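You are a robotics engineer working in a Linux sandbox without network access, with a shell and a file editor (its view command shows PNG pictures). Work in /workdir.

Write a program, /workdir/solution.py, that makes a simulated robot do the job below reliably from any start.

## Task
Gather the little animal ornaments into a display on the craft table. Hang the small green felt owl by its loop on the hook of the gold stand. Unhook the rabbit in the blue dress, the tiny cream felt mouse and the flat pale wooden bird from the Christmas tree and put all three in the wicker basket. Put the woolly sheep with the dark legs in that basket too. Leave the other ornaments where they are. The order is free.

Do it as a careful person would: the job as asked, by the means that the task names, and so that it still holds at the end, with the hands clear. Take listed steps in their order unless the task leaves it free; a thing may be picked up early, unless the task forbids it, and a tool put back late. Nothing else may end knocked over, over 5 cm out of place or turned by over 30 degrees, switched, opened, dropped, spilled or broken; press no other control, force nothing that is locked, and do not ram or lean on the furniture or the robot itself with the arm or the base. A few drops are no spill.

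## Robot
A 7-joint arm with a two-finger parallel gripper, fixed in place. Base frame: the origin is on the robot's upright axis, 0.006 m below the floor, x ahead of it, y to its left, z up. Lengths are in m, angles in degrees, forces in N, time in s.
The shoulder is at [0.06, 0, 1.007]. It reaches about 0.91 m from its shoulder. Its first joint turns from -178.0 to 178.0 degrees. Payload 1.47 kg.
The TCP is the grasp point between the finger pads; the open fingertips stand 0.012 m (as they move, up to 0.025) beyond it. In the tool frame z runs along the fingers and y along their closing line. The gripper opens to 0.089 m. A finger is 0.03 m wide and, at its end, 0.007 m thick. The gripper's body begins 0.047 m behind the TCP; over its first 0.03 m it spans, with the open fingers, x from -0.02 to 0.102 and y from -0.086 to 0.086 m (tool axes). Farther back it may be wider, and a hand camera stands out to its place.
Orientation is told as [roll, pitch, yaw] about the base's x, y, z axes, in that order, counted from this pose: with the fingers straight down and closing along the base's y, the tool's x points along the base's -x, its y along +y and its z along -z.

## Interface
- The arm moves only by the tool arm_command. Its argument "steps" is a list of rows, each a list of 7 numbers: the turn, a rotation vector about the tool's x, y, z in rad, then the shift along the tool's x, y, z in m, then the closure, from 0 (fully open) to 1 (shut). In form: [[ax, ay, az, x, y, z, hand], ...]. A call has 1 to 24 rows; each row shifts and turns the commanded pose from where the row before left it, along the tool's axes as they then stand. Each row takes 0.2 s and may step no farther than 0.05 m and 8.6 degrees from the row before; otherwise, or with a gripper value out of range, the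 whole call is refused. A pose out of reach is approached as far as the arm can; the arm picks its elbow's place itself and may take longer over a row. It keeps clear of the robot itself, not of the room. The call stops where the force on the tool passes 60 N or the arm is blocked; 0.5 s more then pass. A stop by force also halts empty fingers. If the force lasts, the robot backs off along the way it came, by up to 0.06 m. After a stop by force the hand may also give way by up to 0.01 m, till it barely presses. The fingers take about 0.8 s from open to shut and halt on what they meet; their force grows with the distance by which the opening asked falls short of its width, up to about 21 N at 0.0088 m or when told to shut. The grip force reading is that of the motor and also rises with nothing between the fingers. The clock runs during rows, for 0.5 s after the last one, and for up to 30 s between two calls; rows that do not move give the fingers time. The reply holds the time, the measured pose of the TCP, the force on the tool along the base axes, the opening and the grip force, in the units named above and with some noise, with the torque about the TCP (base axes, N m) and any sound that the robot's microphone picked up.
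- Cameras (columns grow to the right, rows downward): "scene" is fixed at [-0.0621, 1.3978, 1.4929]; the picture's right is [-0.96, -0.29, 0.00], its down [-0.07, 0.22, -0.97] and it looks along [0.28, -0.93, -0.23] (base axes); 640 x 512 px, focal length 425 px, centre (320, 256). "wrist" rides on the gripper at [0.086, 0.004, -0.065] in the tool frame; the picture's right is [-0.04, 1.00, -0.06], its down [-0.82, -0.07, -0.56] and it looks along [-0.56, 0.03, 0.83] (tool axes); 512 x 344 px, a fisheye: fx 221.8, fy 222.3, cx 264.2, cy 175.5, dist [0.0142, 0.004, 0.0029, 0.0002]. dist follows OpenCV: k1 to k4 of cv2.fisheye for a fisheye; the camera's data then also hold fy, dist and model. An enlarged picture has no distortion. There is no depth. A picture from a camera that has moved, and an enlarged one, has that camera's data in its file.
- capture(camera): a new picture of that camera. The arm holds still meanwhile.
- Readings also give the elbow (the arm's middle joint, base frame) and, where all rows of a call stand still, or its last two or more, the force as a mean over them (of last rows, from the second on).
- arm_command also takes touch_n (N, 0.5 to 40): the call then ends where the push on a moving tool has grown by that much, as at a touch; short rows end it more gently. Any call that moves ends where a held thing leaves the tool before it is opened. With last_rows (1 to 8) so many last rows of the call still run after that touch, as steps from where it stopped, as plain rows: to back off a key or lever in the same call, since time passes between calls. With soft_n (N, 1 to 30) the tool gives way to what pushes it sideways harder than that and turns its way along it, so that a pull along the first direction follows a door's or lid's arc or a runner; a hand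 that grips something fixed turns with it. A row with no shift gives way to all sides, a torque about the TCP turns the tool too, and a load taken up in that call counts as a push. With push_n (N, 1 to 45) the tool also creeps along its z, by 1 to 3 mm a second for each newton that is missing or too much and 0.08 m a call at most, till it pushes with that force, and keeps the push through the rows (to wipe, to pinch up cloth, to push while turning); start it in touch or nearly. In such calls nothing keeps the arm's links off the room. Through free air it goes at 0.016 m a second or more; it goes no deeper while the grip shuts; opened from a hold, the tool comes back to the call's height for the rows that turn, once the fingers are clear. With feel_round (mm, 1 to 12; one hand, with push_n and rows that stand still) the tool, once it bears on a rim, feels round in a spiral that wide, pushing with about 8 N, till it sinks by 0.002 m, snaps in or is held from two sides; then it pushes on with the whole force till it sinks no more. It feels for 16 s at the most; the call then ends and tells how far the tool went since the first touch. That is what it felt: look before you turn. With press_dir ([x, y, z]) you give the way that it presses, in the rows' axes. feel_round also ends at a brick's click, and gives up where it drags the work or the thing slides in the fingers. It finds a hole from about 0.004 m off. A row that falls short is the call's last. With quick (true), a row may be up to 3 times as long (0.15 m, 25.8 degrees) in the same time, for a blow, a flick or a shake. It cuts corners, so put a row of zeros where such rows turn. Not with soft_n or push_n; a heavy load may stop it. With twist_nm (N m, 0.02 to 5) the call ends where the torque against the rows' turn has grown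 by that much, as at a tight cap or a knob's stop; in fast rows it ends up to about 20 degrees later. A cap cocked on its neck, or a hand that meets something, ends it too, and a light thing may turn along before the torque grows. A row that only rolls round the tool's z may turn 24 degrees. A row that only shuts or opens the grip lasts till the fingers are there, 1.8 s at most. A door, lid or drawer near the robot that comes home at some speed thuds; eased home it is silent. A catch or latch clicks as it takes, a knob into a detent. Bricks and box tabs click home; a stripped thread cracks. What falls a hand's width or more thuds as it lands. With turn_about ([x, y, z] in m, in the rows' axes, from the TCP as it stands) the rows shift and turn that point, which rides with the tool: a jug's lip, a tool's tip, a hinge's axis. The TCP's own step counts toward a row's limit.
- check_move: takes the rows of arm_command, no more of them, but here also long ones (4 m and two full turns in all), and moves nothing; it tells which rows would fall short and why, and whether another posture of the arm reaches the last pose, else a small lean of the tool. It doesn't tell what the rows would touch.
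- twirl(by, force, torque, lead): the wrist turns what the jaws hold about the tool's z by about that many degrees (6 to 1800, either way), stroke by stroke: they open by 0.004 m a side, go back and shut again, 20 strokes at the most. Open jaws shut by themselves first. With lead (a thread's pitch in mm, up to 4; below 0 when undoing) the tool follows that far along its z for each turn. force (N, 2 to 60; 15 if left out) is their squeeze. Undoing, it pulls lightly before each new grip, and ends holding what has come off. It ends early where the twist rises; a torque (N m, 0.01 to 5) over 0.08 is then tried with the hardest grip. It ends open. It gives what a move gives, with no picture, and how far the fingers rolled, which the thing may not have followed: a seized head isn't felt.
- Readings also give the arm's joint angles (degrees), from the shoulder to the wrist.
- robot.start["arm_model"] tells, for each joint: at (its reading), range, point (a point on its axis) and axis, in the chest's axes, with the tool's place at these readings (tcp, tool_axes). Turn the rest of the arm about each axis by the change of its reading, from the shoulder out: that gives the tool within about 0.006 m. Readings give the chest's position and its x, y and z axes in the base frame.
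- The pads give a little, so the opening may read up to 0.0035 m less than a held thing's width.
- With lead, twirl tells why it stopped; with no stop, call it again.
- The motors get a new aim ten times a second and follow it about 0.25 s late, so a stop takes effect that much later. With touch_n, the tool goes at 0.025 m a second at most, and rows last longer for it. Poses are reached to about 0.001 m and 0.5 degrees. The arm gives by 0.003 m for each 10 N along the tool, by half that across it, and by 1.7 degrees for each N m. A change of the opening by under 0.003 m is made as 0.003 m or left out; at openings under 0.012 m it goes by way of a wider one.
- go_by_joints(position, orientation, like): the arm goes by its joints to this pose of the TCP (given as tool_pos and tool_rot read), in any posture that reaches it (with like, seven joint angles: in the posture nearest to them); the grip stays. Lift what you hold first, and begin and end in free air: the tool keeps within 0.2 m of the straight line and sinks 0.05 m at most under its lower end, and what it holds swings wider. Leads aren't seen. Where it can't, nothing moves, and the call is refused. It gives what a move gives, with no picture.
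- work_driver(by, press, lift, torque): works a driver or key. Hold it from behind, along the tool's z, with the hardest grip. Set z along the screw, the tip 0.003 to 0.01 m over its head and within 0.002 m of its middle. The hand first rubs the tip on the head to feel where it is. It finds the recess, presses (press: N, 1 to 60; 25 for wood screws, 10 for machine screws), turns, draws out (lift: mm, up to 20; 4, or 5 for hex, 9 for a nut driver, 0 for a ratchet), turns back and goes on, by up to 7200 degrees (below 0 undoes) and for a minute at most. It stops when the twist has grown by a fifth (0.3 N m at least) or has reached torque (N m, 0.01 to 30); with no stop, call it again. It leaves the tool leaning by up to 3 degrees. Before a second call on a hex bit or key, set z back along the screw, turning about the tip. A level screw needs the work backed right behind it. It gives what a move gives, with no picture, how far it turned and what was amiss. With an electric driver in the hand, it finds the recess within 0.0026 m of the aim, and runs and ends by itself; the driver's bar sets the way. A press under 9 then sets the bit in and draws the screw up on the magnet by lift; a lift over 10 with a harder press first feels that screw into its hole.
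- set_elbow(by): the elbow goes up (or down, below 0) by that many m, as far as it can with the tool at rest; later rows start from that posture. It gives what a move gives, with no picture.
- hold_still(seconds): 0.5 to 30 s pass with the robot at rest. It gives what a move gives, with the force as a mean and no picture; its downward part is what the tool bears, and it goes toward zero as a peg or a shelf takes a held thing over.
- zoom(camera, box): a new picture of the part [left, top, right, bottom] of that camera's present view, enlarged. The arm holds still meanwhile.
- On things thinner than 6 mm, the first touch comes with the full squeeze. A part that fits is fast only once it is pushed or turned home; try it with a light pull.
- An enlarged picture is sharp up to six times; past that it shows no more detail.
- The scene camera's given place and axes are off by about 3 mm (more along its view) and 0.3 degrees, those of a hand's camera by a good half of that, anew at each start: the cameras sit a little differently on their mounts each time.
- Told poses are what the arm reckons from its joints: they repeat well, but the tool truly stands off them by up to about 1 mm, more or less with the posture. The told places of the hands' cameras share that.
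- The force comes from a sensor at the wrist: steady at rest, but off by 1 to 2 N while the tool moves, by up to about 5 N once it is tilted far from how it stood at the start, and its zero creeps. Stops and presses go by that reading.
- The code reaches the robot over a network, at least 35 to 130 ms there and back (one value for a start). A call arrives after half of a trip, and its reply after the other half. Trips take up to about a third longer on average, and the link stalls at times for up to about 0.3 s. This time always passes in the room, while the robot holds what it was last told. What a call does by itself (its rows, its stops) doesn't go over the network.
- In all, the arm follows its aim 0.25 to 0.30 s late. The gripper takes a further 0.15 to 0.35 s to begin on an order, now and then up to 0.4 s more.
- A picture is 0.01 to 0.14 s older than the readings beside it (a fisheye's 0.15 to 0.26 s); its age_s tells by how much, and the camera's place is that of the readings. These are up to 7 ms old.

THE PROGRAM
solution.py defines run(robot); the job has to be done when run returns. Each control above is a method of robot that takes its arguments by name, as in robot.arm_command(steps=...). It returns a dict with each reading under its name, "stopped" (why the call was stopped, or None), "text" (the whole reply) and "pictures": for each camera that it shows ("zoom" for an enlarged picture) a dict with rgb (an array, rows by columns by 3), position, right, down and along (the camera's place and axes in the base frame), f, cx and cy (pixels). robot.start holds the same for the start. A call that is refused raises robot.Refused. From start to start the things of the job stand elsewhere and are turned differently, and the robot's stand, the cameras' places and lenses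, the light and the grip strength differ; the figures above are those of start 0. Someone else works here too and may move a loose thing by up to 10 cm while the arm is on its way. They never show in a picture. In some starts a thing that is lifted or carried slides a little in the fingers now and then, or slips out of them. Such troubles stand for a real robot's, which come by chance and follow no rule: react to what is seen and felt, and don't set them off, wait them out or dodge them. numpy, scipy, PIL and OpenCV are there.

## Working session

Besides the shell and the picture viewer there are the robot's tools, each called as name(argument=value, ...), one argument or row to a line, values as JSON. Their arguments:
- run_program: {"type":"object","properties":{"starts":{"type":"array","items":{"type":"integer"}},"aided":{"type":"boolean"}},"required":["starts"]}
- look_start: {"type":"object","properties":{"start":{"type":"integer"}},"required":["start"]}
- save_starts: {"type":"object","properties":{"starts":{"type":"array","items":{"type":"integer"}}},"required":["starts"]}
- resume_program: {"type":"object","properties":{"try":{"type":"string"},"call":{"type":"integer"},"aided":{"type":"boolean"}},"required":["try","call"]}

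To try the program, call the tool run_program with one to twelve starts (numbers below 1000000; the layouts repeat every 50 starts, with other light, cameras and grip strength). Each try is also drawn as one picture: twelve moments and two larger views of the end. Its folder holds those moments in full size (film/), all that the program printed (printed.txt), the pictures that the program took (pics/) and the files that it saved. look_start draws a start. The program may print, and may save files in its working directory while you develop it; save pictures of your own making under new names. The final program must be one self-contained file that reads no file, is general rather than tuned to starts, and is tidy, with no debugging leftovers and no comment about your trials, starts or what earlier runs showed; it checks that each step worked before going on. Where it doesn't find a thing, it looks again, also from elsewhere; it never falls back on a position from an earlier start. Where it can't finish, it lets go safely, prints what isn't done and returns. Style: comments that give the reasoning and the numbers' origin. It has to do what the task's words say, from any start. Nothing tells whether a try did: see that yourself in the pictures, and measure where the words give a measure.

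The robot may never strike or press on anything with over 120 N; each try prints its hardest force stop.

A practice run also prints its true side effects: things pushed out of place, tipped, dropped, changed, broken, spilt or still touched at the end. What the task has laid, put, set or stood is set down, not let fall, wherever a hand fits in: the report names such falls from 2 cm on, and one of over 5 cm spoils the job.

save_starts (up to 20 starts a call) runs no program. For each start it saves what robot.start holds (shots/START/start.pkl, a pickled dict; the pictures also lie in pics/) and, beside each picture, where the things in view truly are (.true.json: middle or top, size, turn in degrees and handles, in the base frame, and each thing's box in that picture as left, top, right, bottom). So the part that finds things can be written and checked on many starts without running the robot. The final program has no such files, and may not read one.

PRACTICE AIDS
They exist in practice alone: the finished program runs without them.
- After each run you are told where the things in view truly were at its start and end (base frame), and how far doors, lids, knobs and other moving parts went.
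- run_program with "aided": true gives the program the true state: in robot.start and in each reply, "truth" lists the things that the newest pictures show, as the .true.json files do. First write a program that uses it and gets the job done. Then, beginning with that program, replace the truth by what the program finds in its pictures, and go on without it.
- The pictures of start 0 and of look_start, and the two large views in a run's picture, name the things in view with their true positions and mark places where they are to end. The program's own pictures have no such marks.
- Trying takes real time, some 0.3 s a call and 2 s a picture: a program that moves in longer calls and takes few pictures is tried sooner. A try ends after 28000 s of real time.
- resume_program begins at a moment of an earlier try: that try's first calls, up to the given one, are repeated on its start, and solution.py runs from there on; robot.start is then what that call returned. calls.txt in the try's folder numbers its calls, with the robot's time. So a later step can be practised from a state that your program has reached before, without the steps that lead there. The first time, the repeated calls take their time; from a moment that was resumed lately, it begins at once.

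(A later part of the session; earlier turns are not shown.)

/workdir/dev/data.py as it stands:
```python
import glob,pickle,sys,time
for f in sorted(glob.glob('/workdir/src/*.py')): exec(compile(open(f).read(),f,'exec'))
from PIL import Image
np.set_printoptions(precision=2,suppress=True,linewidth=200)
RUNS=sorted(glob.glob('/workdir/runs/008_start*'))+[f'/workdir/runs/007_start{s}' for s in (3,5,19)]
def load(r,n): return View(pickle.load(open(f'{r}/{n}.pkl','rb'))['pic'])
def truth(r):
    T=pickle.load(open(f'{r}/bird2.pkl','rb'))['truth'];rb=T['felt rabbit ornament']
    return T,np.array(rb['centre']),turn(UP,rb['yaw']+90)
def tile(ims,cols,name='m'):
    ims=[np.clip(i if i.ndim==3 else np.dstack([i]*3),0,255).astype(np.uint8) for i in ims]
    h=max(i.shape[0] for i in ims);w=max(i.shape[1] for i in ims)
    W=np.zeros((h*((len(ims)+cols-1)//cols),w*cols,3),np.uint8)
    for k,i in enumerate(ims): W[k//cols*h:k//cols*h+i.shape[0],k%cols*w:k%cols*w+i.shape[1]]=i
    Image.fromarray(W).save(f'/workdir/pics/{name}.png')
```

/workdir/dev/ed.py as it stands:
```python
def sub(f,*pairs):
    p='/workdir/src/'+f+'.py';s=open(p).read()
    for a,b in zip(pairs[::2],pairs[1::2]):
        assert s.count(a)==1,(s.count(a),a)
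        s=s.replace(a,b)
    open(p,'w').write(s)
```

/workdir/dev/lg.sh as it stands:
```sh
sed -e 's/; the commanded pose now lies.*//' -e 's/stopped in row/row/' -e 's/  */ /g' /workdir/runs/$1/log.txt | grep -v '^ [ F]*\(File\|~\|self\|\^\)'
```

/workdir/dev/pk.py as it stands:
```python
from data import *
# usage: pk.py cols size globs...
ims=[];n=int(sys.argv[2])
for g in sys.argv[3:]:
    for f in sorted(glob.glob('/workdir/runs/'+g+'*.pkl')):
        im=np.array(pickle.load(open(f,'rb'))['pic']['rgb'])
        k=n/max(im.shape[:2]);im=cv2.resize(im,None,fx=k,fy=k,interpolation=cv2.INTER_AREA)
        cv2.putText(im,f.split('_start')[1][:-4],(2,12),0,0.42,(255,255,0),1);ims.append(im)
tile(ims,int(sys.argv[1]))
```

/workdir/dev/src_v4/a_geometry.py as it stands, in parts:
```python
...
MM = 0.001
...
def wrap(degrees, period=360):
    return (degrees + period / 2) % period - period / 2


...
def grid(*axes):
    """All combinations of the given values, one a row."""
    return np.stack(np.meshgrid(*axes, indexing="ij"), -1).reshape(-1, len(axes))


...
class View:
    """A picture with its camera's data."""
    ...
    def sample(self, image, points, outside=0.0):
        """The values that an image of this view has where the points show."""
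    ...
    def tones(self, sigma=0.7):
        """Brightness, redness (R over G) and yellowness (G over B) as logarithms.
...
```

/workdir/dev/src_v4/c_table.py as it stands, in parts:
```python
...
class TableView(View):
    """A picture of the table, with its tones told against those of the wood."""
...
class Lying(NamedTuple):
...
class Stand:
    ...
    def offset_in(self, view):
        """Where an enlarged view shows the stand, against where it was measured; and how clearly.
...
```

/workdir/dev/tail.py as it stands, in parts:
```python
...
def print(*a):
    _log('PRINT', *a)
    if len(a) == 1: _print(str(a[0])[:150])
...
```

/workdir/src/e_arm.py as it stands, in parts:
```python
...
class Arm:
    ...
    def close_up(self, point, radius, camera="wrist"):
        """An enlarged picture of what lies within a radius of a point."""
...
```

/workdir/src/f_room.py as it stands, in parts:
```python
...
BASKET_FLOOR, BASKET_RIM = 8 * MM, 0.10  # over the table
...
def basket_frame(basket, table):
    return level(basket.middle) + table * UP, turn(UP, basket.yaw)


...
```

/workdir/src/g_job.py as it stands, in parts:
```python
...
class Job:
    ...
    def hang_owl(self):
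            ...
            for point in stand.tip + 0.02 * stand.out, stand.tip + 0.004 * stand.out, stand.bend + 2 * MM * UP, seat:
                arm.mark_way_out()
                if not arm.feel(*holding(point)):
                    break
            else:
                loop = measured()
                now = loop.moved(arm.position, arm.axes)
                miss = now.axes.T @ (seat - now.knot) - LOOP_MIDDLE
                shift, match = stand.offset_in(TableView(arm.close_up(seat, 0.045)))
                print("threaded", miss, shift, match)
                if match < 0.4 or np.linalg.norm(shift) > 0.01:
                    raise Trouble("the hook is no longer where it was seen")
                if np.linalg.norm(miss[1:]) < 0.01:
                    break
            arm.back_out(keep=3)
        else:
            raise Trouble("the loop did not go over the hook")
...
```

run_program(
  starts=[214,215,222,223,224,225,226,227,228,229],
)

```text
start 214: the program ran to its end; ended at 415 s after 256 calls; force stops 0; side effects: none; picture: runs/036_start214/film.png
truly, at the start (base frame, m): felt owl ornament middle [0.57, 0.015, 0.766], turned 0.0 degrees; display stand hook top [0.803, 0.018, 1.055], turned 163.0 degrees; wooden bird ornament middle [0.267, -0.451, 1.384], turned -93.0 degrees; wicker basket middle [0.535, 0.295, 0.799], turned 103.0 degrees; felt rabbit ornament middle [0.261, -0.536, 1.582], turned -93.0 degrees; felt mouse ornament middle [0.304, -0.466, 1.51], turned -92.0 degrees; felt sheep ornament middle [0.449, -0.008, 0.765], turned 3.0 degrees
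truly, at the end (base frame, m): felt owl ornament middle [0.807, 0.028, 1.016], turned 108.0 degrees; display stand hook top [0.804, 0.018, 1.055], turned 163.0 degrees; wooden bird ornament middle [0.559, 0.198, 0.79], turned 156.0 degrees; wicker basket middle [0.539, 0.293, 0.799], turned 102.0 degrees; felt rabbit ornament middle [0.539, 0.308, 0.783], turned -151.0 degrees; felt mouse ornament middle [0.562, 0.304, 0.773], turned 86.0 degrees; felt sheep ornament middle [0.582, 0.283, 0.773], turned 118.0 degrees
truly, parts that move: green fold-out ornament cover turns from 0 (shut) to 355 (open) degrees: -0 at the start, -0 to -0 on the way, -0 at the end; brown fold-out ornament cover turns from 0 (shut) to 355 (open) degrees: 354.8 at the start, 354.8 to 354.8 on the way, 354.8 at the end
All five animals are in their places.

start 215: the program ran to its end; ended at 475 s after 297 calls; force stops 0; side effects: none; picture: runs/036_start215/film.png
truly, at the start (base frame, m): felt owl ornament middle [0.431, 0.313, 0.765], turned 46.0 degrees; display stand hook top [0.553, 0.463, 1.054], turned -117.0 degrees; wooden bird ornament middle [0.568, -0.226, 1.382], turned -45.0 degrees; wicker basket middle [0.152, 0.501, 0.799], turned 50.0 degrees; felt rabbit ornament middle [0.626, -0.288, 1.581], turned -45.0 degrees; felt mouse ornament middle [0.603, -0.209, 1.509], turned -45.0 degrees; felt sheep ornament middle [0.366, 0.208, 0.764], turned 47.0 degrees; large lace bow middle [0.477, -0.328, 1.118], turned -45.0 degrees; teal paper honeycomb ball middle [0.732, -0.006, 1.294], turned -45.0 degrees; large ribbon bow middle [0.5, -0.407, 1.23], turned -45.0 degrees; pink paper honeycomb drop middle [0.537, -0.4, 1.055], turned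 -45.0 degrees; knitted skate ornament middle [0.564, -0.456, 1.317], turned -45.0 degrees; mint bauble middle [0.689, -0.169, 1.576], turned -45.0 degrees; bauble middle [0.744, 0.156, 1.035], turned -45.0 degrees; large bead garland middle [0.692, -0.42, 1.214]
truly, at the end (base frame, m): felt owl ornament middle [0.541, 0.468, 1.015], turned -179.0 degrees; display stand hook top [0.553, 0.463, 1.054], turned -117.0 degrees; wooden bird ornament middle [0.122, 0.426, 0.767], turned 56.0 degrees; wicker basket middle [0.152, 0.501, 0.799], turned 50.0 degrees; felt rabbit ornament middle [0.129, 0.494, 0.784], turned -139.0 degrees; felt mouse ornament middle [0.191, 0.495, 0.772], turned 24.0 degrees; felt sheep ornament middle [0.134, 0.537, 0.772], turned -139.0 degrees
truly, parts that move: green fold-out ornament cover turns from 0 (shut) to 355 (open) degrees: -0 at the start, -0 to -0 on the way, -0 at the end; brown fold-out ornament cover turns from 0 (shut) to 355 (open) degrees: 354.8 at the start, 354.8 to 354.8 on the way, 354.8 at the end
The sheep: it slipped from the fingers.
The sheep: it was not seen in the basket.
All five animals are in their places.

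start 222: the program ran to its end; ended at 407 s after 256 calls; force stops 0; side effects: none; picture: runs/036_start222/film.png
truly, at the start (base frame, m): felt owl ornament middle [0.4, 0.323, 0.776], turned 49.0 degrees; display stand hook top [0.503, 0.506, 1.065], turned -149.0 degrees; wooden bird ornament middle [0.546, -0.212, 1.394], turned -44.0 degrees; wicker basket middle [0.176, 0.493, 0.813], turned 30.0 degrees; felt rabbit ornament middle [0.606, -0.273, 1.593], turned -44.0 degrees; felt mouse ornament middle [0.581, -0.195, 1.521], turned -44.0 degrees; felt sheep ornament middle [0.338, 0.219, 0.776], turned 50.0 degrees; large lace bow middle [0.457, -0.316, 1.13], turned -44.0 degrees; teal paper honeycomb ball middle [0.707, 0.009, 1.306], turned -44.0 degrees; large ribbon bow middle [0.481, -0.395, 1.242], turned -44.0 degrees; pink paper honeycomb drop middle [0.518, -0.387, 1.067], turned -44.0 degrees
truly, at the end (base frame, m): felt owl ornament middle [0.499, 0.515, 1.026], turned 155.0 degrees; display stand hook top [0.504, 0.507, 1.065], turned -150.0 degrees; wooden bird ornament middle [0.095, 0.478, 0.779], turned 24.0 degrees; wicker basket middle [0.176, 0.493, 0.813], turned 30.0 degrees; felt rabbit ornament middle [0.19, 0.483, 0.789], turned 102.0 degrees; felt mouse ornament middle [0.149, 0.509, 0.784], turned -171.0 degrees; felt sheep ornament middle [0.172, 0.536, 0.784], turned -130.0 degrees
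truly, parts that move: green fold-out ornament cover turns from 0 (shut) to 355 (open) degrees: -0 at the start, -0 to -0 on the way, -0 at the end; brown fold-out ornament cover turns from 0 (shut) to 355 (open) degrees: 354.8 at the start, 354.8 to 354.8 on the way, 354.8 at the end
All five animals are in their places.

start 223: the program ran to its end; ended at 511 s after 319 calls; force stops 0; side effects: none; picture: runs/036_start223/film.png
truly, at the start (base frame, m): felt owl ornament middle [0.531, -0.026, 0.783], turned 2.0 degrees; display stand hook top [0.769, 0.01, 1.072], turned 162.0 degrees; wooden bird ornament middle [0.236, -0.497, 1.401], turned -92.0 degrees; wicker basket middle [0.477, 0.141, 0.817], turned 172.0 degrees; felt rabbit ornament middle [0.232, -0.582, 1.6], turned -92.0 degrees; felt mouse ornament middle [0.273, -0.511, 1.528], turned -92.0 degrees; felt sheep ornament middle [0.411, -0.051, 0.782], turned 2.0 degrees
truly, at the end (base frame, m): felt owl ornament middle [0.772, 0.021, 1.033], turned 105.0 degrees; display stand hook top [0.769, 0.01, 1.072], turned 162.0 degrees; wooden bird ornament middle [0.478, 0.141, 0.801], turned 20.0 degrees; wicker basket middle [0.528, 0.119, 0.817], turned 172.0 degrees; felt rabbit ornament middle [0.558, 0.115, 0.798], turned -66.0 degrees; felt mouse ornament middle [0.59, 0.147, 0.786], turned 164.0 degrees; felt sheep ornament middle [0.478, 0.162, 0.79], turned 149.0 degrees
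truly, parts that move: green fold-out ornament cover turns from 0 (shut) to 355 (open) degrees: -0 at the start, -0 to -0 on the way, -0 at the end; brown fold-out ornament cover turns from 0 (shut) to 355 (open) degrees: 354.8 at the start, 354.8 to 354.8 on the way, 354.8 at the end
The owl: the hook is no longer where it was seen.
All five animals are in their places.

start 224: the program ran to its end; ended at 423 s after 255 calls; force stops 0; side effects: none; picture: runs/036_start224/film.png
truly, at the start (base frame, m): felt owl ornament middle [0.429, 0.324, 0.779], turned 44.0 degrees; display stand hook top [0.573, 0.482, 1.068], turned -135.0 degrees; wicker basket middle [0.136, 0.615, 0.812], turned 112.0 degrees; felt rabbit ornament middle [0.579, -0.289, 1.596], turned -50.0 degrees; felt sheep ornament middle [0.355, 0.225, 0.779], turned 46.0 degrees; large lace bow middle [0.428, -0.318, 1.132], turned -50.0 degrees; teal paper honeycomb ball middle [0.706, -0.017, 1.309], turned -50.0 degrees; large ribbon bow middle [0.444, -0.399, 1.245], turned -50.0 degrees; pink paper honeycomb drop middle [0.482, -0.394, 1.07], turned -50.0 degrees
truly, at the end (base frame, m): felt owl ornament middle [0.566, 0.486, 1.029], turned 166.0 degrees; display stand hook top [0.572, 0.481, 1.068], turned -134.0 degrees; wooden bird ornament middle [0.17, 0.564, 0.782], turned -158.0 degrees; wicker basket middle [0.136, 0.617, 0.812], turned 112.0 degrees; felt rabbit ornament middle [0.133, 0.596, 0.795], turned -4.0 degrees; felt mouse ornament middle [0.116, 0.585, 0.786], turned -80.0 degrees; felt sheep ornament middle [0.172, 0.621, 0.786], turned 105.0 degrees
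truly, parts that move: green fold-out ornament cover turns from 0 (shut) to 355 (open) degrees: -0 at the start, -0 to -0 on the way, -0 at the end; brown fold-out ornament cover turns from 0 (shut) to 355 (open) degrees: 354.8 at the start, 354.8 to 354.8 on the way, 354.8 at the end
All five animals are in their places.

start 225: the program ran to its end; ended at 414 s after 259 calls; force stops 0; side effects: none; picture: runs/036_start225/film.png
truly, at the start (base frame, m): felt owl ornament middle [0.371, 0.425, 0.784], turned 45.0 degrees; display stand hook top [0.484, 0.604, 1.072], turned -121.0 degrees; wooden bird ornament middle [0.502, -0.117, 1.401], turned -46.0 degrees; wicker basket middle [0.033, 0.644, 0.818], turned -44.0 degrees; felt rabbit ornament middle [0.56, -0.179, 1.6], turned -46.0 degrees; felt mouse ornament middle [0.538, -0.1, 1.528], turned -45.0 degrees; felt sheep ornament middle [0.302, 0.317, 0.783], turned 47.0 degrees; large lace bow middle [0.411, -0.219, 1.137], turned -46.0 degrees; large ribbon bow middle [0.433, -0.298, 1.249], turned -46.0 degrees; teal paper honeycomb ball middle [0.667, 0.101, 1.313], turned -46.0 degrees; pink paper honeycomb drop middle [0.471, -0.291, 1.074], turned -46.0 degrees; knitted skate ornament middle [0.497, -0.347, 1.335], turned -46.0 degrees
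truly, at the end (base frame, m): felt owl ornament middle [0.475, 0.61, 1.033], turned 168.0 degrees; display stand hook top [0.484, 0.604, 1.072], turned -121.0 degrees; wooden bird ornament middle [0.061, 0.574, 0.786], turned 115.0 degrees; wicker basket middle [0.033, 0.646, 0.818], turned -44.0 degrees; felt rabbit ornament middle [0.027, 0.663, 0.814], turned -102.0 degrees; felt mouse ornament middle [0.083, 0.641, 0.791], turned 113.0 degrees; felt sheep ornament middle [0.034, 0.659, 0.79], turned -45.0 degrees
truly, parts that move: green fold-out ornament cover turns from 0 (shut) to 355 (open) degrees: -0 at the start, -0 to -0 on the way, -0 at the end
All five animals are in their places.

start 226: the program ran to its end; ended at 403 s after 255 calls; force stops 0; side effects: none; picture: runs/036_start226/film.png
truly, at the start (base frame, m): felt owl ornament middle [0.549, -0.026, 0.782], turned -1.0 degrees; display stand hook top [0.737, 0.015, 1.071], turned -165.0 degrees; wooden bird ornament middle [0.249, -0.494, 1.4], turned -92.0 degrees; wicker basket middle [0.49, 0.18, 0.818], turned 92.0 degrees; felt rabbit ornament middle [0.243, -0.579, 1.599], turned -92.0 degrees; felt mouse ornament middle [0.285, -0.509, 1.527], turned -92.0 degrees; felt sheep ornament middle [0.425, -0.049, 0.782], turned 4.0 degrees
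truly, at the end (base frame, m): felt owl ornament middle [0.734, 0.025, 1.032], turned 135.0 degrees; display stand hook top [0.737, 0.015, 1.071], turned -165.0 degrees; wooden bird ornament middle [0.456, 0.259, 0.785], turned -82.0 degrees; wicker basket middle [0.49, 0.18, 0.818], turned 92.0 degrees; felt rabbit ornament middle [0.482, 0.161, 0.797], turned -10.0 degrees; felt mouse ornament middle [0.52, 0.148, 0.79], turned 50.0 degrees; felt sheep ornament middle [0.527, 0.183, 0.79], turned 91.0 degrees
truly, parts that move: right table drawer slides from 0 (shut) to 320 (open) mm: 0 at the start, 0 to 0 on the way, 0 at the end; green fold-out ornament cover turns from 0 (shut) to 355 (open) degrees: -0 at the start, -0 to -0 on the way, -0 at the end; brown fold-out ornament cover turns from 0 (shut) to 355 (open) degrees: 354.8 at the start, 354.8 to 354.8 on the way, 354.8 at the end
All five animals are in their places.

start 227: the program ran to its end; ended at 410 s after 261 calls; force stops 0; side effects: none; picture: runs/036_start227/film.png
truly, at the start (base frame, m): felt owl ornament middle [0.401, 0.483, 0.782], turned 50.0 degrees; display stand hook top [0.529, 0.654, 1.071], turned -131.0 degrees; wooden bird ornament middle [0.581, -0.043, 1.399], turned -41.0 degrees; wicker basket middle [0.076, 0.669, 0.817], turned 124.0 degrees; felt rabbit ornament middle [0.644, -0.1, 1.598], turned -41.0 degrees; felt sheep ornament middle [0.345, 0.373, 0.781], turned 52.0 degrees; large lace bow middle [0.498, -0.152, 1.135], turned -41.0 degrees; large ribbon bow middle [0.527, -0.229, 1.247], turned -41.0 degrees; pink paper honeycomb drop middle [0.564, -0.219, 1.072], turned -41.0 degrees; knitted skate ornament middle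 [0.595, -0.273, 1.334], turned -41.0 degrees; teal paper honeycomb ball middle [0.727, 0.188, 1.311], turned -41.0 degrees
truly, at the end (base frame, m): felt owl ornament middle [0.522, 0.661, 1.031], turned 171.0 degrees; display stand hook top [0.529, 0.654, 1.071], turned -131.0 degrees; wooden bird ornament middle [0.129, 0.637, 0.8], turned -164.0 degrees; wicker basket middle [0.08, 0.683, 0.817], turned 124.0 degrees; felt rabbit ornament middle [0.074, 0.706, 0.806], turned -176.0 degrees; felt mouse ornament middle [0.141, 0.658, 0.785], turned 119.0 degrees; felt sheep ornament middle [0.083, 0.708, 0.788], turned -51.0 degrees
truly, parts that move: green fold-out ornament cover turns from 0 (shut) to 355 (open) degrees: -0 at the start, -0 to -0 on the way, -0 at the end; brown fold-out ornament cover turns from 0 (shut) to 355 (open) degrees: 354.8 at the start, 354.8 to 354.8 on the way, 354.8 at the end
All five animals are in their places.

start 228: the program ran to its end; ended at 411 s after 259 calls; force stops 0; side effects: none; picture: runs/036_start228/film.png
truly, at the start (base frame, m): felt owl ornament middle [0.405, 0.353, 0.78], turned 42.0 degrees; display stand hook top [0.559, 0.507, 1.068], turned -132.0 degrees; wicker basket middle [0.206, 0.423, 0.816], turned 130.0 degrees; felt rabbit ornament middle [0.566, -0.258, 1.596], turned -49.0 degrees; felt mouse ornament middle [0.548, -0.178, 1.524], turned -48.0 degrees; felt sheep ornament middle [0.334, 0.252, 0.779], turned 44.0 degrees; large lace bow middle [0.415, -0.289, 1.133], turned -49.0 degrees; large ribbon bow middle [0.433, -0.37, 1.245], turned -49.0 degrees; teal paper honeycomb ball middle [0.687, 0.017, 1.309], turned -49.0 degrees; pink paper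 honeycomb drop middle [0.471, -0.364, 1.07], turned -49.0 degrees; knitted skate ornament middle [0.494, -0.422, 1.331], turned -49.0 degrees
truly, at the end (base frame, m): felt owl ornament middle [0.556, 0.511, 1.029], turned 168.0 degrees; display stand hook top [0.559, 0.508, 1.068], turned -133.0 degrees; wooden bird ornament middle [0.257, 0.358, 0.806], turned 135.0 degrees; wicker basket middle [0.207, 0.424, 0.816], turned 130.0 degrees; felt rabbit ornament middle [0.2, 0.446, 0.811], turned -108.0 degrees; felt mouse ornament middle [0.177, 0.403, 0.783], turned -66.0 degrees; felt sheep ornament middle [0.23, 0.448, 0.787], turned 123.0 degrees
truly, parts that move: green fold-out ornament cover turns from 0 (shut) to 355 (open) degrees: -0 at the start, -0 to -0 on the way, -0 at the end
All five animals are in their places.

start 229: the program ran to its end; ended at 402 s after 255 calls; force stops 0; side effects: none; picture: runs/036_start229/film.png
truly, at the start (base frame, m): felt owl ornament middle [0.41, 0.421, 0.783], turned 52.0 degrees; display stand hook top [0.531, 0.599, 1.072], turned -128.0 degrees; wicker basket middle [0.146, 0.565, 0.819], turned -75.0 degrees; felt rabbit ornament middle [0.648, -0.164, 1.6], turned -41.0 degrees; felt mouse ornament middle [0.619, -0.087, 1.528], turned -41.0 degrees; felt sheep ornament middle [0.351, 0.312, 0.783], turned 54.0 degrees; large lace bow middle [0.502, -0.215, 1.136], turned -41.0 degrees; large ribbon bow middle [0.53, -0.292, 1.249], turned -41.0 degrees; pink paper honeycomb drop middle [0.567, -0.282, 1.074], turned -41.0 degrees; teal paper honeycomb ball middle [0.733, 0.124, 1.313], turned -41.0 degrees
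truly, at the end (base frame, m): felt owl ornament middle [0.524, 0.603, 1.033], turned 170.0 degrees; display stand hook top [0.53, 0.599, 1.072], turned -127.0 degrees; wooden bird ornament middle [0.173, 0.515, 0.786], turned -171.0 degrees; wicker basket middle [0.147, 0.568, 0.819], turned -75.0 degrees; felt rabbit ornament middle [0.132, 0.593, 0.796], turned -8.0 degrees; felt mouse ornament middle [0.103, 0.621, 0.787], turned -91.0 degrees; felt sheep ornament middle [0.183, 0.568, 0.791], turned 120.0 degrees
truly, parts that move: green fold-out ornament cover turns from 0 (shut) to 355 (open) degrees: -0 at the start, -0 to -0 on the way, -0 at the end; brown fold-out ornament cover turns from 0 (shut) to 355 (open) degrees: 354.8 at the start, 354.8 to 354.8 on the way, 354.8 at the end
All five animals are in their places.
```

```bash
cd /workdir && grep -c leant runs/036*/log.txt | tr '\n' ' '; echo; grep -h "threaded\|scene" runs/036*/log.txt; sh dev/lg.sh 036_start223 | grep -B22 -A3 "no longer where" | cut -c1-190; sh dev/lg.sh 036_start227 | grep "basket/1\|TOUCH" | cut -c1-150; cd dev;  python3 pk.py 5 256 '036_start223/*hang_owl_w' '036_start223/*look_at_stand' '036_start214/15*look_at_basket' '036_start223/1[56]*look_at_basket' '036_start227/1[56]*look_at_basket' '036_start228/1[56]*look_at_basket'
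```

```text
runs/036_start214/log.txt:0 runs/036_start215/log.txt:0 runs/036_start222/log.txt:0 runs/036_start223/log.txt:0 runs/036_start224/log.txt:0 runs/036_start225/log.txt:0 runs/036_start226/log.txt:0 runs/036_start227/log.txt:0 runs/036_start228/log.txt:0 runs/036_start229/log.txt:0 
PRINT scene [-0.006  0.004 -0.   ] 0.8393117785453796
PRINT threaded [0.    0.001 0.   ] [-0.003 -0.003 -0.002] 0.8620986342430115
PRINT scene [ 0.002  0.001 -0.002] 0.7222859859466553
PRINT threaded [-0.001 -0.     0.   ] [ 0.003 -0.004 -0.002] 0.8980068564414978
PRINT scene [ 0.     0.001 -0.003] 0.8329407572746277
PRINT threaded [-0.001  0.     0.001] [ 0.001 -0.002  0.   ] 0.9118239879608154
PRINT scene [ 0.    -0.001  0.002] 0.836870014667511
PRINT threaded [ 0.    -0.001  0.001] [-0.008 -0.023 -0.001] 0.9099878668785095
PRINT scene [ 0.    -0.001  0.002] 0.8334014415740967
PRINT threaded [-0. -0. -0.] [-0.002 -0.003 -0.001] 0.8874451518058777
PRINT scene [ 0.006 -0.     0.008] 0.9244562387466431
PRINT threaded [ 0.002 -0.    -0.001] [ 0.003 -0.001  0.001] 0.9174237251281738
PRINT scene [-0.001 -0.002  0.005] 0.8133934736251831
PRINT threaded [-0.    -0.001  0.   ] [ 0.001 -0.001 -0.001] 0.8760330080986023
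PRINT scene [-0.003 -0.002  0.003] 0.9585364460945129
PRINT threaded [-0.001 -0.001 -0.   ] [-0.    -0.004 -0.001] 0.8811439871788025
PRINT scene [ 0.004 -0.003  0.01 ] 0.866535484790802
PRINT threaded [ 0.001  0.    -0.   ] [ 0.003 -0.001  0.002] 0.8850674629211426
PRINT scene [-0.009 -0.006  0.   ] 0.9020003080368042
PRINT threaded [ 0.  0. -0.] [-0.002 -0.001 -0.001] 0.9155760407447815
PRINT scene [-0.002 -0.002  0.001] 0.8492860198020935
PRINT threaded [-0.     0.001  0.   ] [0.001 0.001 0.002] 0.8864156007766724
 FIT Loop lying_loop knot=[ 0.529 -0.033 0.787] seen=[0.448 0.149]
 FIT Loop lying_loop knot=[0.52 0.022 0.8 ] seen=[0.183 0.158]
223 pick_up:1148 t354 [ 0.523 -0.056 0.917] [-20 5 5 120 22 60 68] [-0.6 0. 0. ] 0.0581 0.2
224 pick_up:1154 t358 [ 0.528 -0.028 0.848] [-18 11 7 125 25 48 67] [-0.4 -0.1 0. ] 0.0581 0.0
225 pick_up:1156 t362 [ 0.531 -0.007 0.796] [-16 18 8 127 27 40 66] [-1.4 0. 0.8] 0.0581 0.0 row 14: TOUCH
226 pick_up:1160 t362 [ 0.531 -0.007 0.801] [-16 17 8 127 27 41 66] [-0.6 0. -0.1] 0.0581 0.0
227 take:774 t364 [ 0.531 -0.007 0.801] [-16 17 8 127 28 41 66] [-0.5 0. 0.6] 0.016 28.5
228 take:775 t366 [ 0.53 -0.007 0.801] [-16 17 8 127 28 41 66] [-0.8 -0.4 1.6] 0.016 28.0
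229 pick_up:1163 t367 [ 0.528 -0.028 0.848] [-17 11 6 125 25 48 67] [-0.5 -0.2 0. ] 0.016 28.0
230 pick_up:1163 t369 [ 0.523 -0.056 0.916] [-19 5 4 120 22 60 68] [-0.5 -0.5 -0.4] 0.016 28.0
231 hang_owl:1349 t372 [0.58 0.03 0.932] [-10 5 14 120 -2 45 2] [-0.3 -0.3 0. ] 0.016 28.1
232 straighten:791 t374 [0.58 0.03 0.931] [ 0 5 4 120 0 45 1] [-0.6 0.2 -0.1] 0.016 28.4
233 hang_owl:1352 t376 [0.628 0.032 1.034] [ -4 12 8 146 1 -60 -2] [-0.5 -0.2 -0.6] 0.016 27.7
234 hang_owl:1354 t377 [0.704 0.085 1.062] [ 20 20 6 108 73 -40 -54] [-0.4 -0.8 -0.3] 0.016 28.1
235 hang_owl:1356 t381 [0.777 0.067 1.033] [ 18 34 3 93 72 -35 -56] [ 0.1 -0.3 -0.2] 0.016 27.7
 FIT Loop measured knot=[0.795 0.063 1.057] seen=[0.583 0.932]
238 hang_owl:1363 t383 [0.769 0.064 1.036] [ 19 33 3 91 79 -36 -62] [-0.5 -0.2 0.1] 0.016 27.6
239 hang_owl:1363 t384 [0.765 0.048 1.036] [ 18 31 3 95 74 -35 -57] [-0.9 0.1 -0.1] 0.016 27.9
240 hang_owl:1363 t386 [0.76 0.035 1.029] [ 16 30 3 99 70 -35 -53] [-0.5 -0.1 -0.1] 0.016 27.9
241 hang_owl:1363 t387 [0.757 0.024 1.027] [ 14 28 3 102 65 -34 -49] [-0.4 0.1 -0.2] 0.016 27.5
 FIT Loop measured knot=[0.775 0.018 1.051] seen=[0.764 0.867]
PRINT threaded [ 0. -0.001 0.001] [-0.008 -0.023 -0.001] 0.9099878668785095
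PRINT The owl: the hook is no longer where it was seen.
245 to_table:1000 t389 [0.76 0.035 1.029] [ 17 30 2 99 70 -35 -53] [-0.5 -0.1 0.4] 0.016 28.0
246 to_table:1000 t390 [0.765 0.048 1.036] [ 18 31 2 96 73 -35 -56] [-0.5 -0.3 -0.5] 0.016 28.5
247 to_table:1000 t391 [0.769 0.063 1.036] [ 20 33 2 91 80 -36 -63] [-0.6 -0.3 -0.2] 0.016 27.7
 FIT Lying basket/1 likeness=0.69 middle=[0.077 0.675 0.851] yaw=123.64 origin=[0.077 0.675 0.851]
 FIT Lying basket/1 likeness=0.69 middle=[0.077 0.675 0.851] yaw=123.26 origin=[0.077 0.675 0.851]
28 pick_up:1156 t48 [0.341 0.385 0.784] [ 78 20 -24 127 14 36 -98] [0.4 0.4 0.7] 0.0779 0.3 row 11: TOUCH
37 lay_in_basket:1177 t67 [0.079 0.689 0.816] [108 46 -20 83 -11 41 69] [ 0.1 -0.1 0. ] 0.0319 19.2 row 20: TOUCH
 FIT Lying basket/1 likeness=0.71 middle=[0.076 0.674 0.856] yaw=124.02 origin=[0.076 0.674 0.856]
 FIT Lying basket/1 likeness=0.71 middle=[0.075 0.674 0.856] yaw=303.75 origin=[0.075 0.674 0.856]
 FIT Lying basket/1 likeness=0.75 middle=[0.077 0.677 0.856] yaw=304.48 origin=[0.077 0.677 0.856]
 FIT Lying basket/1 likeness=0.66 middle=[0.081 0.672 0.856] yaw=-47.49 origin=[0.081 0.672 0.856]
100 lay_in_basket:1177 t155 [0.094 0.653 0.805] [104 40 -15 95 -20 35 74] [-0.3 -0.1 1.3] 0.012 24.0 row 22: TOUCH
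 FIT Lying basket/1 likeness=0.71 middle=[0.076 0.675 0.856] yaw=304.13 origin=[0.076 0.675 0.856]
 FIT Lying basket/1 likeness=0.7 middle=[0.077 0.675 0.856] yaw=124.56 origin=[0.077 0.675 0.856]
 FIT Lying basket/1 likeness=0.77 middle=[0.072 0.673 0.856] yaw=303.27 origin=[0.072 0.673 0.856]
 FIT Lying basket/1 likeness=0.74 middle=[0.071 0.669 0.856] yaw=120.97 origin=[0.071 0.669 0.856]
149 lay_in_basket:1177 t239 [0.105 0.623 0.837] [ 83 38 3 86 -2 57 -36] [0.2 0.3 1.3] 0.0048 22.7 row 15: TOUCH
 FIT Lying basket/1 likeness=0.71 middle=[0.074 0.678 0.856] yaw=303.46 origin=[0.074 0.678 0.856]
 FIT Lying basket/1 likeness=0.62 middle=[0.073 0.681 0.856] yaw=112.66 origin=[0.073 0.681 0.856]
 FIT Lying basket/1 likeness=0.72 middle=[0.075 0.684 0.856] yaw=305.63 origin=[0.075 0.684 0.856]
 FIT Lying basket/1 likeness=0.72 middle=[0.075 0.683 0.856] yaw=122.13 origin=[0.075 0.683 0.856]
204 lay_in_basket:1177 t326 [0.075 0.682 0.824] [100 54 -20 62 18 66 135] [0.5 0.3 0.5] 0.0115 24.1 row 18: TOUCH
 FIT Lying basket/1 likeness=0.67 middle=[0.078 0.683 0.856] yaw=302.89 origin=[0.078 0.683 0.856]
 FIT Lying basket/1 likeness=0.42 middle=[0.082 0.664 0.856] yaw=178.12 origin=[0.082 0.664 0.856]
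230 pick_up:1156 t366 [0.387 0.497 0.79 ] [ 54 36 3 97 -3 47 102] [-0.1 0. 1.4] 0.058 0.2 row 12: TOUCH
```

View /workdir/pics/m.png

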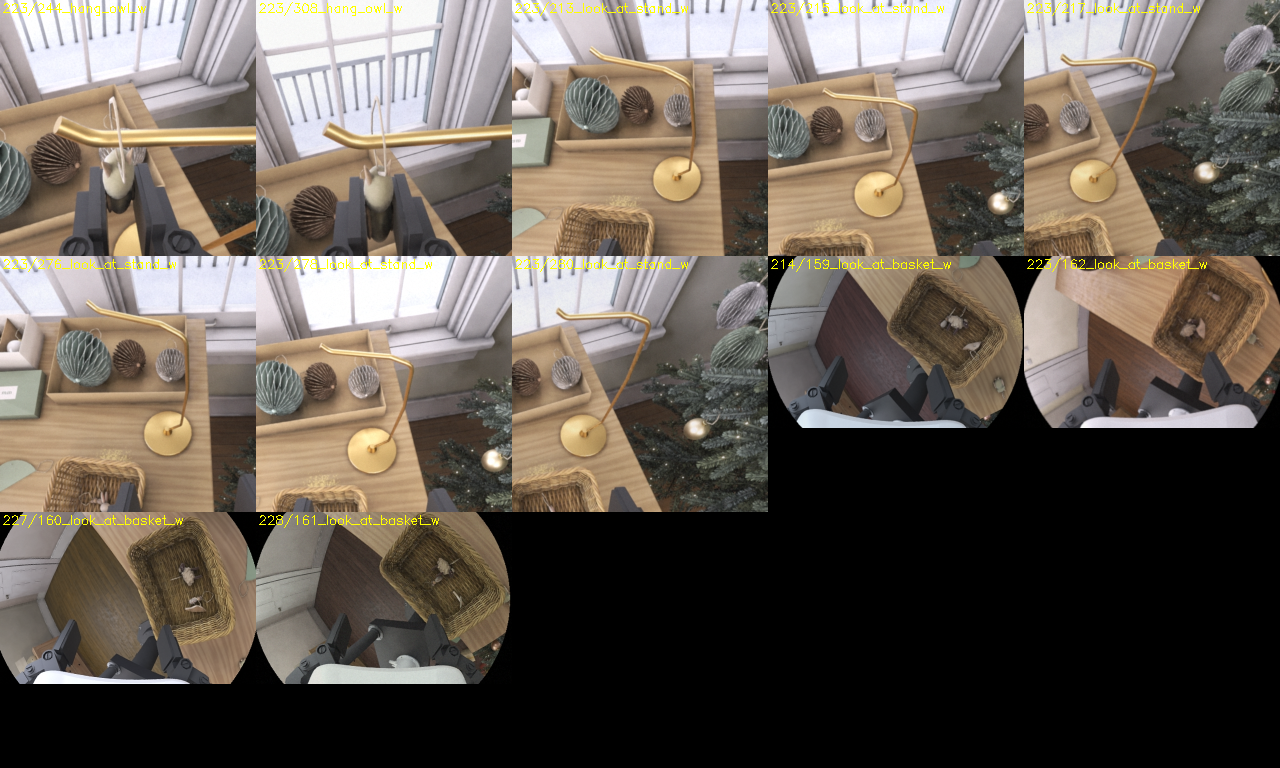

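```bash
cd /workdir/dev && grep -c "close_up(seat, 0.045)" ../src/g_job.py; python3 - <<'E'
from ed import *
sub('g_job','stand.offset_in(TableView(arm.close_up(seat, 0.045)))','stand.offset_in(TableView(arm.close_up(stand.bend, 0.045)))')
E
cd ..; for r in runs/03[156]_*; do echo $r $(grep -h taken $r/log.txt | awk '{print $5}'); done
```

```text
1
runs/031_start102 58 22 17 145
runs/031_start103 66 21 32 138
runs/031_start105 0 65 27 27 165
runs/031_start107 59 14 19 145
runs/031_start108 54 18 23 176
runs/031_start110 63 8 26 141
runs/031_start111 45 23 31 141
runs/031_start112 49 22 24 162
runs/031_start116 0 16 21 150
runs/031_start117 60 19 37 175
runs/031_start118 56 22 18 178
runs/031_start119 51 26 16 144
runs/035_start102 80 21 23 94
runs/035_start116 50 24 25 94
runs/035_start200 103 24 24 99
runs/035_start201 63 18 28 165
runs/035_start204 71 20 28 137
runs/035_start206 68 22 25 178
runs/035_start209 49 18 16 114
runs/035_start213 65 19 20 150
runs/035_start214 61 25 30
runs/035_start215
runs/035_start220 53 22 20 136
runs/035_start221 94 29 34 97
runs/036_start214 60 17 43 129
runs/036_start215 5 49 19 21 134
runs/036_start222 64 11 26 160
runs/036_start223 69 23 39 118
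runs/036_start224 76 23 62 117
runs/036_start225 100 19 52 118
runs/036_start226 53 22 41 140
runs/036_start227 77 21 62 111
runs/036_start228 57 22 23 140
runs/036_start229 101 20 47 144
```

```bash
cd /workdir; for r in runs/03[156]_*; do echo $r $(grep -h taken $r/log.txt | awk '{print $4-$3 "/" $5}'); done | awk '{$1=substr($1,6)}1' | paste - - ; cd dev; python3 pk.py 4 320 '036_start222/[01][04]*look_at_basket' '031_start110/[01][04]*look_at_basket' '036_start215/04*look_at_basket'
```

```text
031_start102 58/58 24/22 19/17 177/145	031_start103 66/66 10/21 29/32 171/138
031_start105 0/0 65/65 22/27 28/27 162/165	031_start107 59/59 13/14 13/19 152/145
031_start108 54/54 15/18 31/23 171/176	031_start110 63/63 15/8 26/26 164/141
031_start111 45/45 21/23 27/31 152/141	031_start112 49/49 25/22 33/24 155/162
031_start116 0/0 16/16 20/21 163/150	031_start117 60/60 22/19 32/37 164/175
031_start118 56/56 19/22 13/18 187/178	031_start119 51/51 24/26 11/16 154/144
035_start102 80/80 19/21 19/23 124/94	035_start116 50/50 26/24 26/25 126/94
035_start200 103/103 2/24 27/24 140/99	035_start201 63/63 18/18 29/28 175/165
035_start204 71/71 8/20 34/28 167/137	035_start206 68/68 10/22 28/25 195/178
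035_start209 49/49 18/18 14/16 139/114	035_start213 65/65 15/19 23/20 163/150
035_start214 61/61 30/25 26/30	035_start215
035_start220 53/53 22/22 29/20 149/136	035_start221 94/94 24/29 43/34 131/97
036_start214 60/60 28/17 44/43 140/129	036_start215 5/5 49/49 15/19 21/21 145/134
036_start222 64/64 18/11 21/26 180/160	036_start223 69/69 24/23 45/39 142/118
036_start224 76/76 9/23 47/62 128/117	036_start225 100/100 11/19 59/52 144/118
036_start226 53/53 15/22 35/41 160/140	036_start227 77/77 22/21 38/62 142/111
036_start228 57/57 18/22 30/23 158/140	036_start229 101/101 17/20 37/47 151/144
```

View /workdir/pics/m.png

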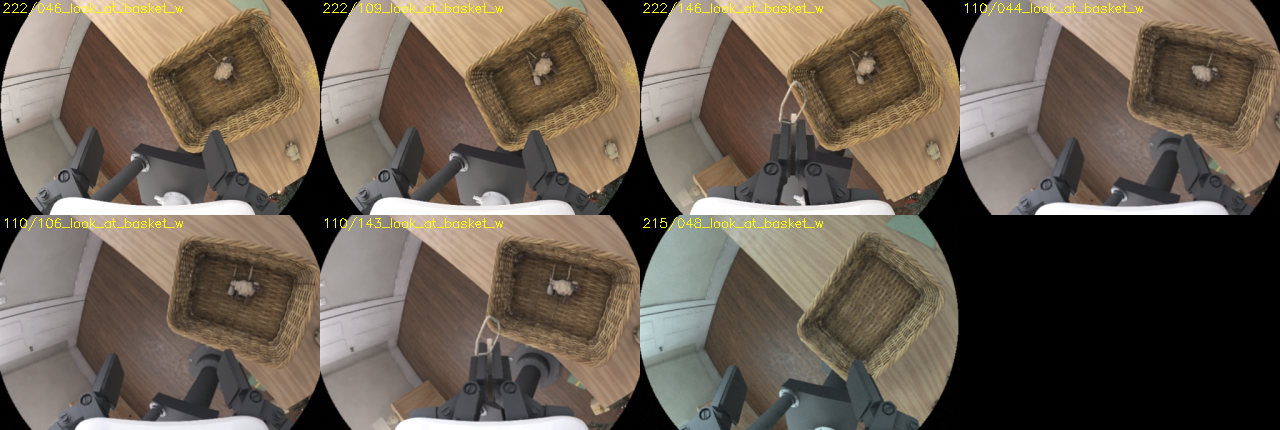

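```bash
cd /workdir/dev && grep -c "close_up(stand.bend, 0.045)" ../src/g_job.py; cat > t_floor2.py <<'E'
from data import *
import re
def tf(view,basket,table,k):
    xs,ys=np.arange(-0.11, 0.111, 5 * MM), np.arange(-0.07, 0.071, 5 * MM)
    points = grid(xs,ys, [BASKET_FLOOR + 0.01])
    origin, R = basket_frame(basket, table)
    pale = view.sample(view.tones(1.5) @ [1, -1, -2], origin + points @ R.T)
    m=(pale > np.median(pale) + 0.45).reshape(len(xs),-1)
    if k: m=cv2.morphologyEx(np.uint8(m),cv2.MORPH_OPEN,np.ones((2,2)))>0
    return points[m.ravel()]
for r in sorted(glob.glob('/workdir/runs/03[156]_*')):
    L=open(r+'/log.txt').read().split('\n');n=0;out=[];taken={0:np.zeros((0,3)),1:np.zeros((0,3))};b=None;first=True
    for l in L:
        if re.match(r'\d+ ',l): n=int(l.split()[0]);first=True
        if 'basket/1' in l and first:
            first=False
            m=np.array(re.search(r'middle=\[(.*?)\]',l)[1].split(),float);y=float(re.search(r'yaw=(\S+)',l)[1])
            if b: y=b.yaw+wrap(y-b.yaw,180)
            b=Lying(0,m,y,m)
        if 'PRINT taken' in l:
            v=View(pickle.load(open(r+f'/{n+1:03d}_look_at_basket_w.pkl','rb'))['pic']);c=[]
            for k in 0,1:
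                now=tf(v,b,b.middle[2]-0.088,k)
                new=[p for p in now if not (np.linalg.norm(taken[k]-p,axis=1)<8*MM).any()];c.append(len(new))
                if int(l.split()[-1])>=8: taken[k]=now
            out.append('%d/%d'%tuple(c))
    print(r[-12:],*out)
E
python3 t_floor2.py | paste - -
```

```text
1
031_start102 57/54 23/23 17/14 150/152	031_start103 69/65 20/19 33/32 141/132
031_start105 0/0 64/57 28/20 28/24 167/176	031_start107 59/51 13/9 22/19 143/142
031_start108 53/59 18/14 21/19 176/177	031_start110 62/54 7/5 26/23 142/140
031_start111 47/43 22/13 30/29 144/149	031_start112 48/46 22/18 24/21 162/160
031_start116 0/0 16/12 22/20 146/142	031_start117 61/56 19/16 39/32 174/180
031_start118 54/46 22/18 18/12 178/170	031_start119 51/46 24/22 16/10 140/147
035_start102 82/72 21/19 22/12 94/90	035_start116 49/47 23/18 26/19 96/99
035_start200 105/94 26/19 24/16 101/106	035_start201 64/59 19/18 30/22 161/155
035_start204 69/66 22/17 28/21 138/139	035_start206 68/51 22/18 25/28 179/163
035_start209 52/46 19/16 16/8 113/131	035_start213 64/50 20/19 20/21 143/144
035_start214 60/56 25/18 27/24	035_start215
035_start220 52/47 23/18 19/13 130/140	035_start221 96/80 30/25 33/32 104/87
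036_start214 60/58 18/11 43/37 132/135	036_start215 5/1 49/45 19/11 21/16 135/134
036_start222 64/56 11/8 26/21 158/165	036_start223 69/74 25/26 39/37 123/119
036_start224 74/70 24/21 58/54 117/126	036_start225 99/83 18/18 54/44 119/116
036_start226 54/48 19/13 40/37 141/146	036_start227 77/66 20/18 63/54 108/105
036_start228 59/49 20/17 24/29 143/125	036_start229 102/83 20/18 49/43 145/143
```

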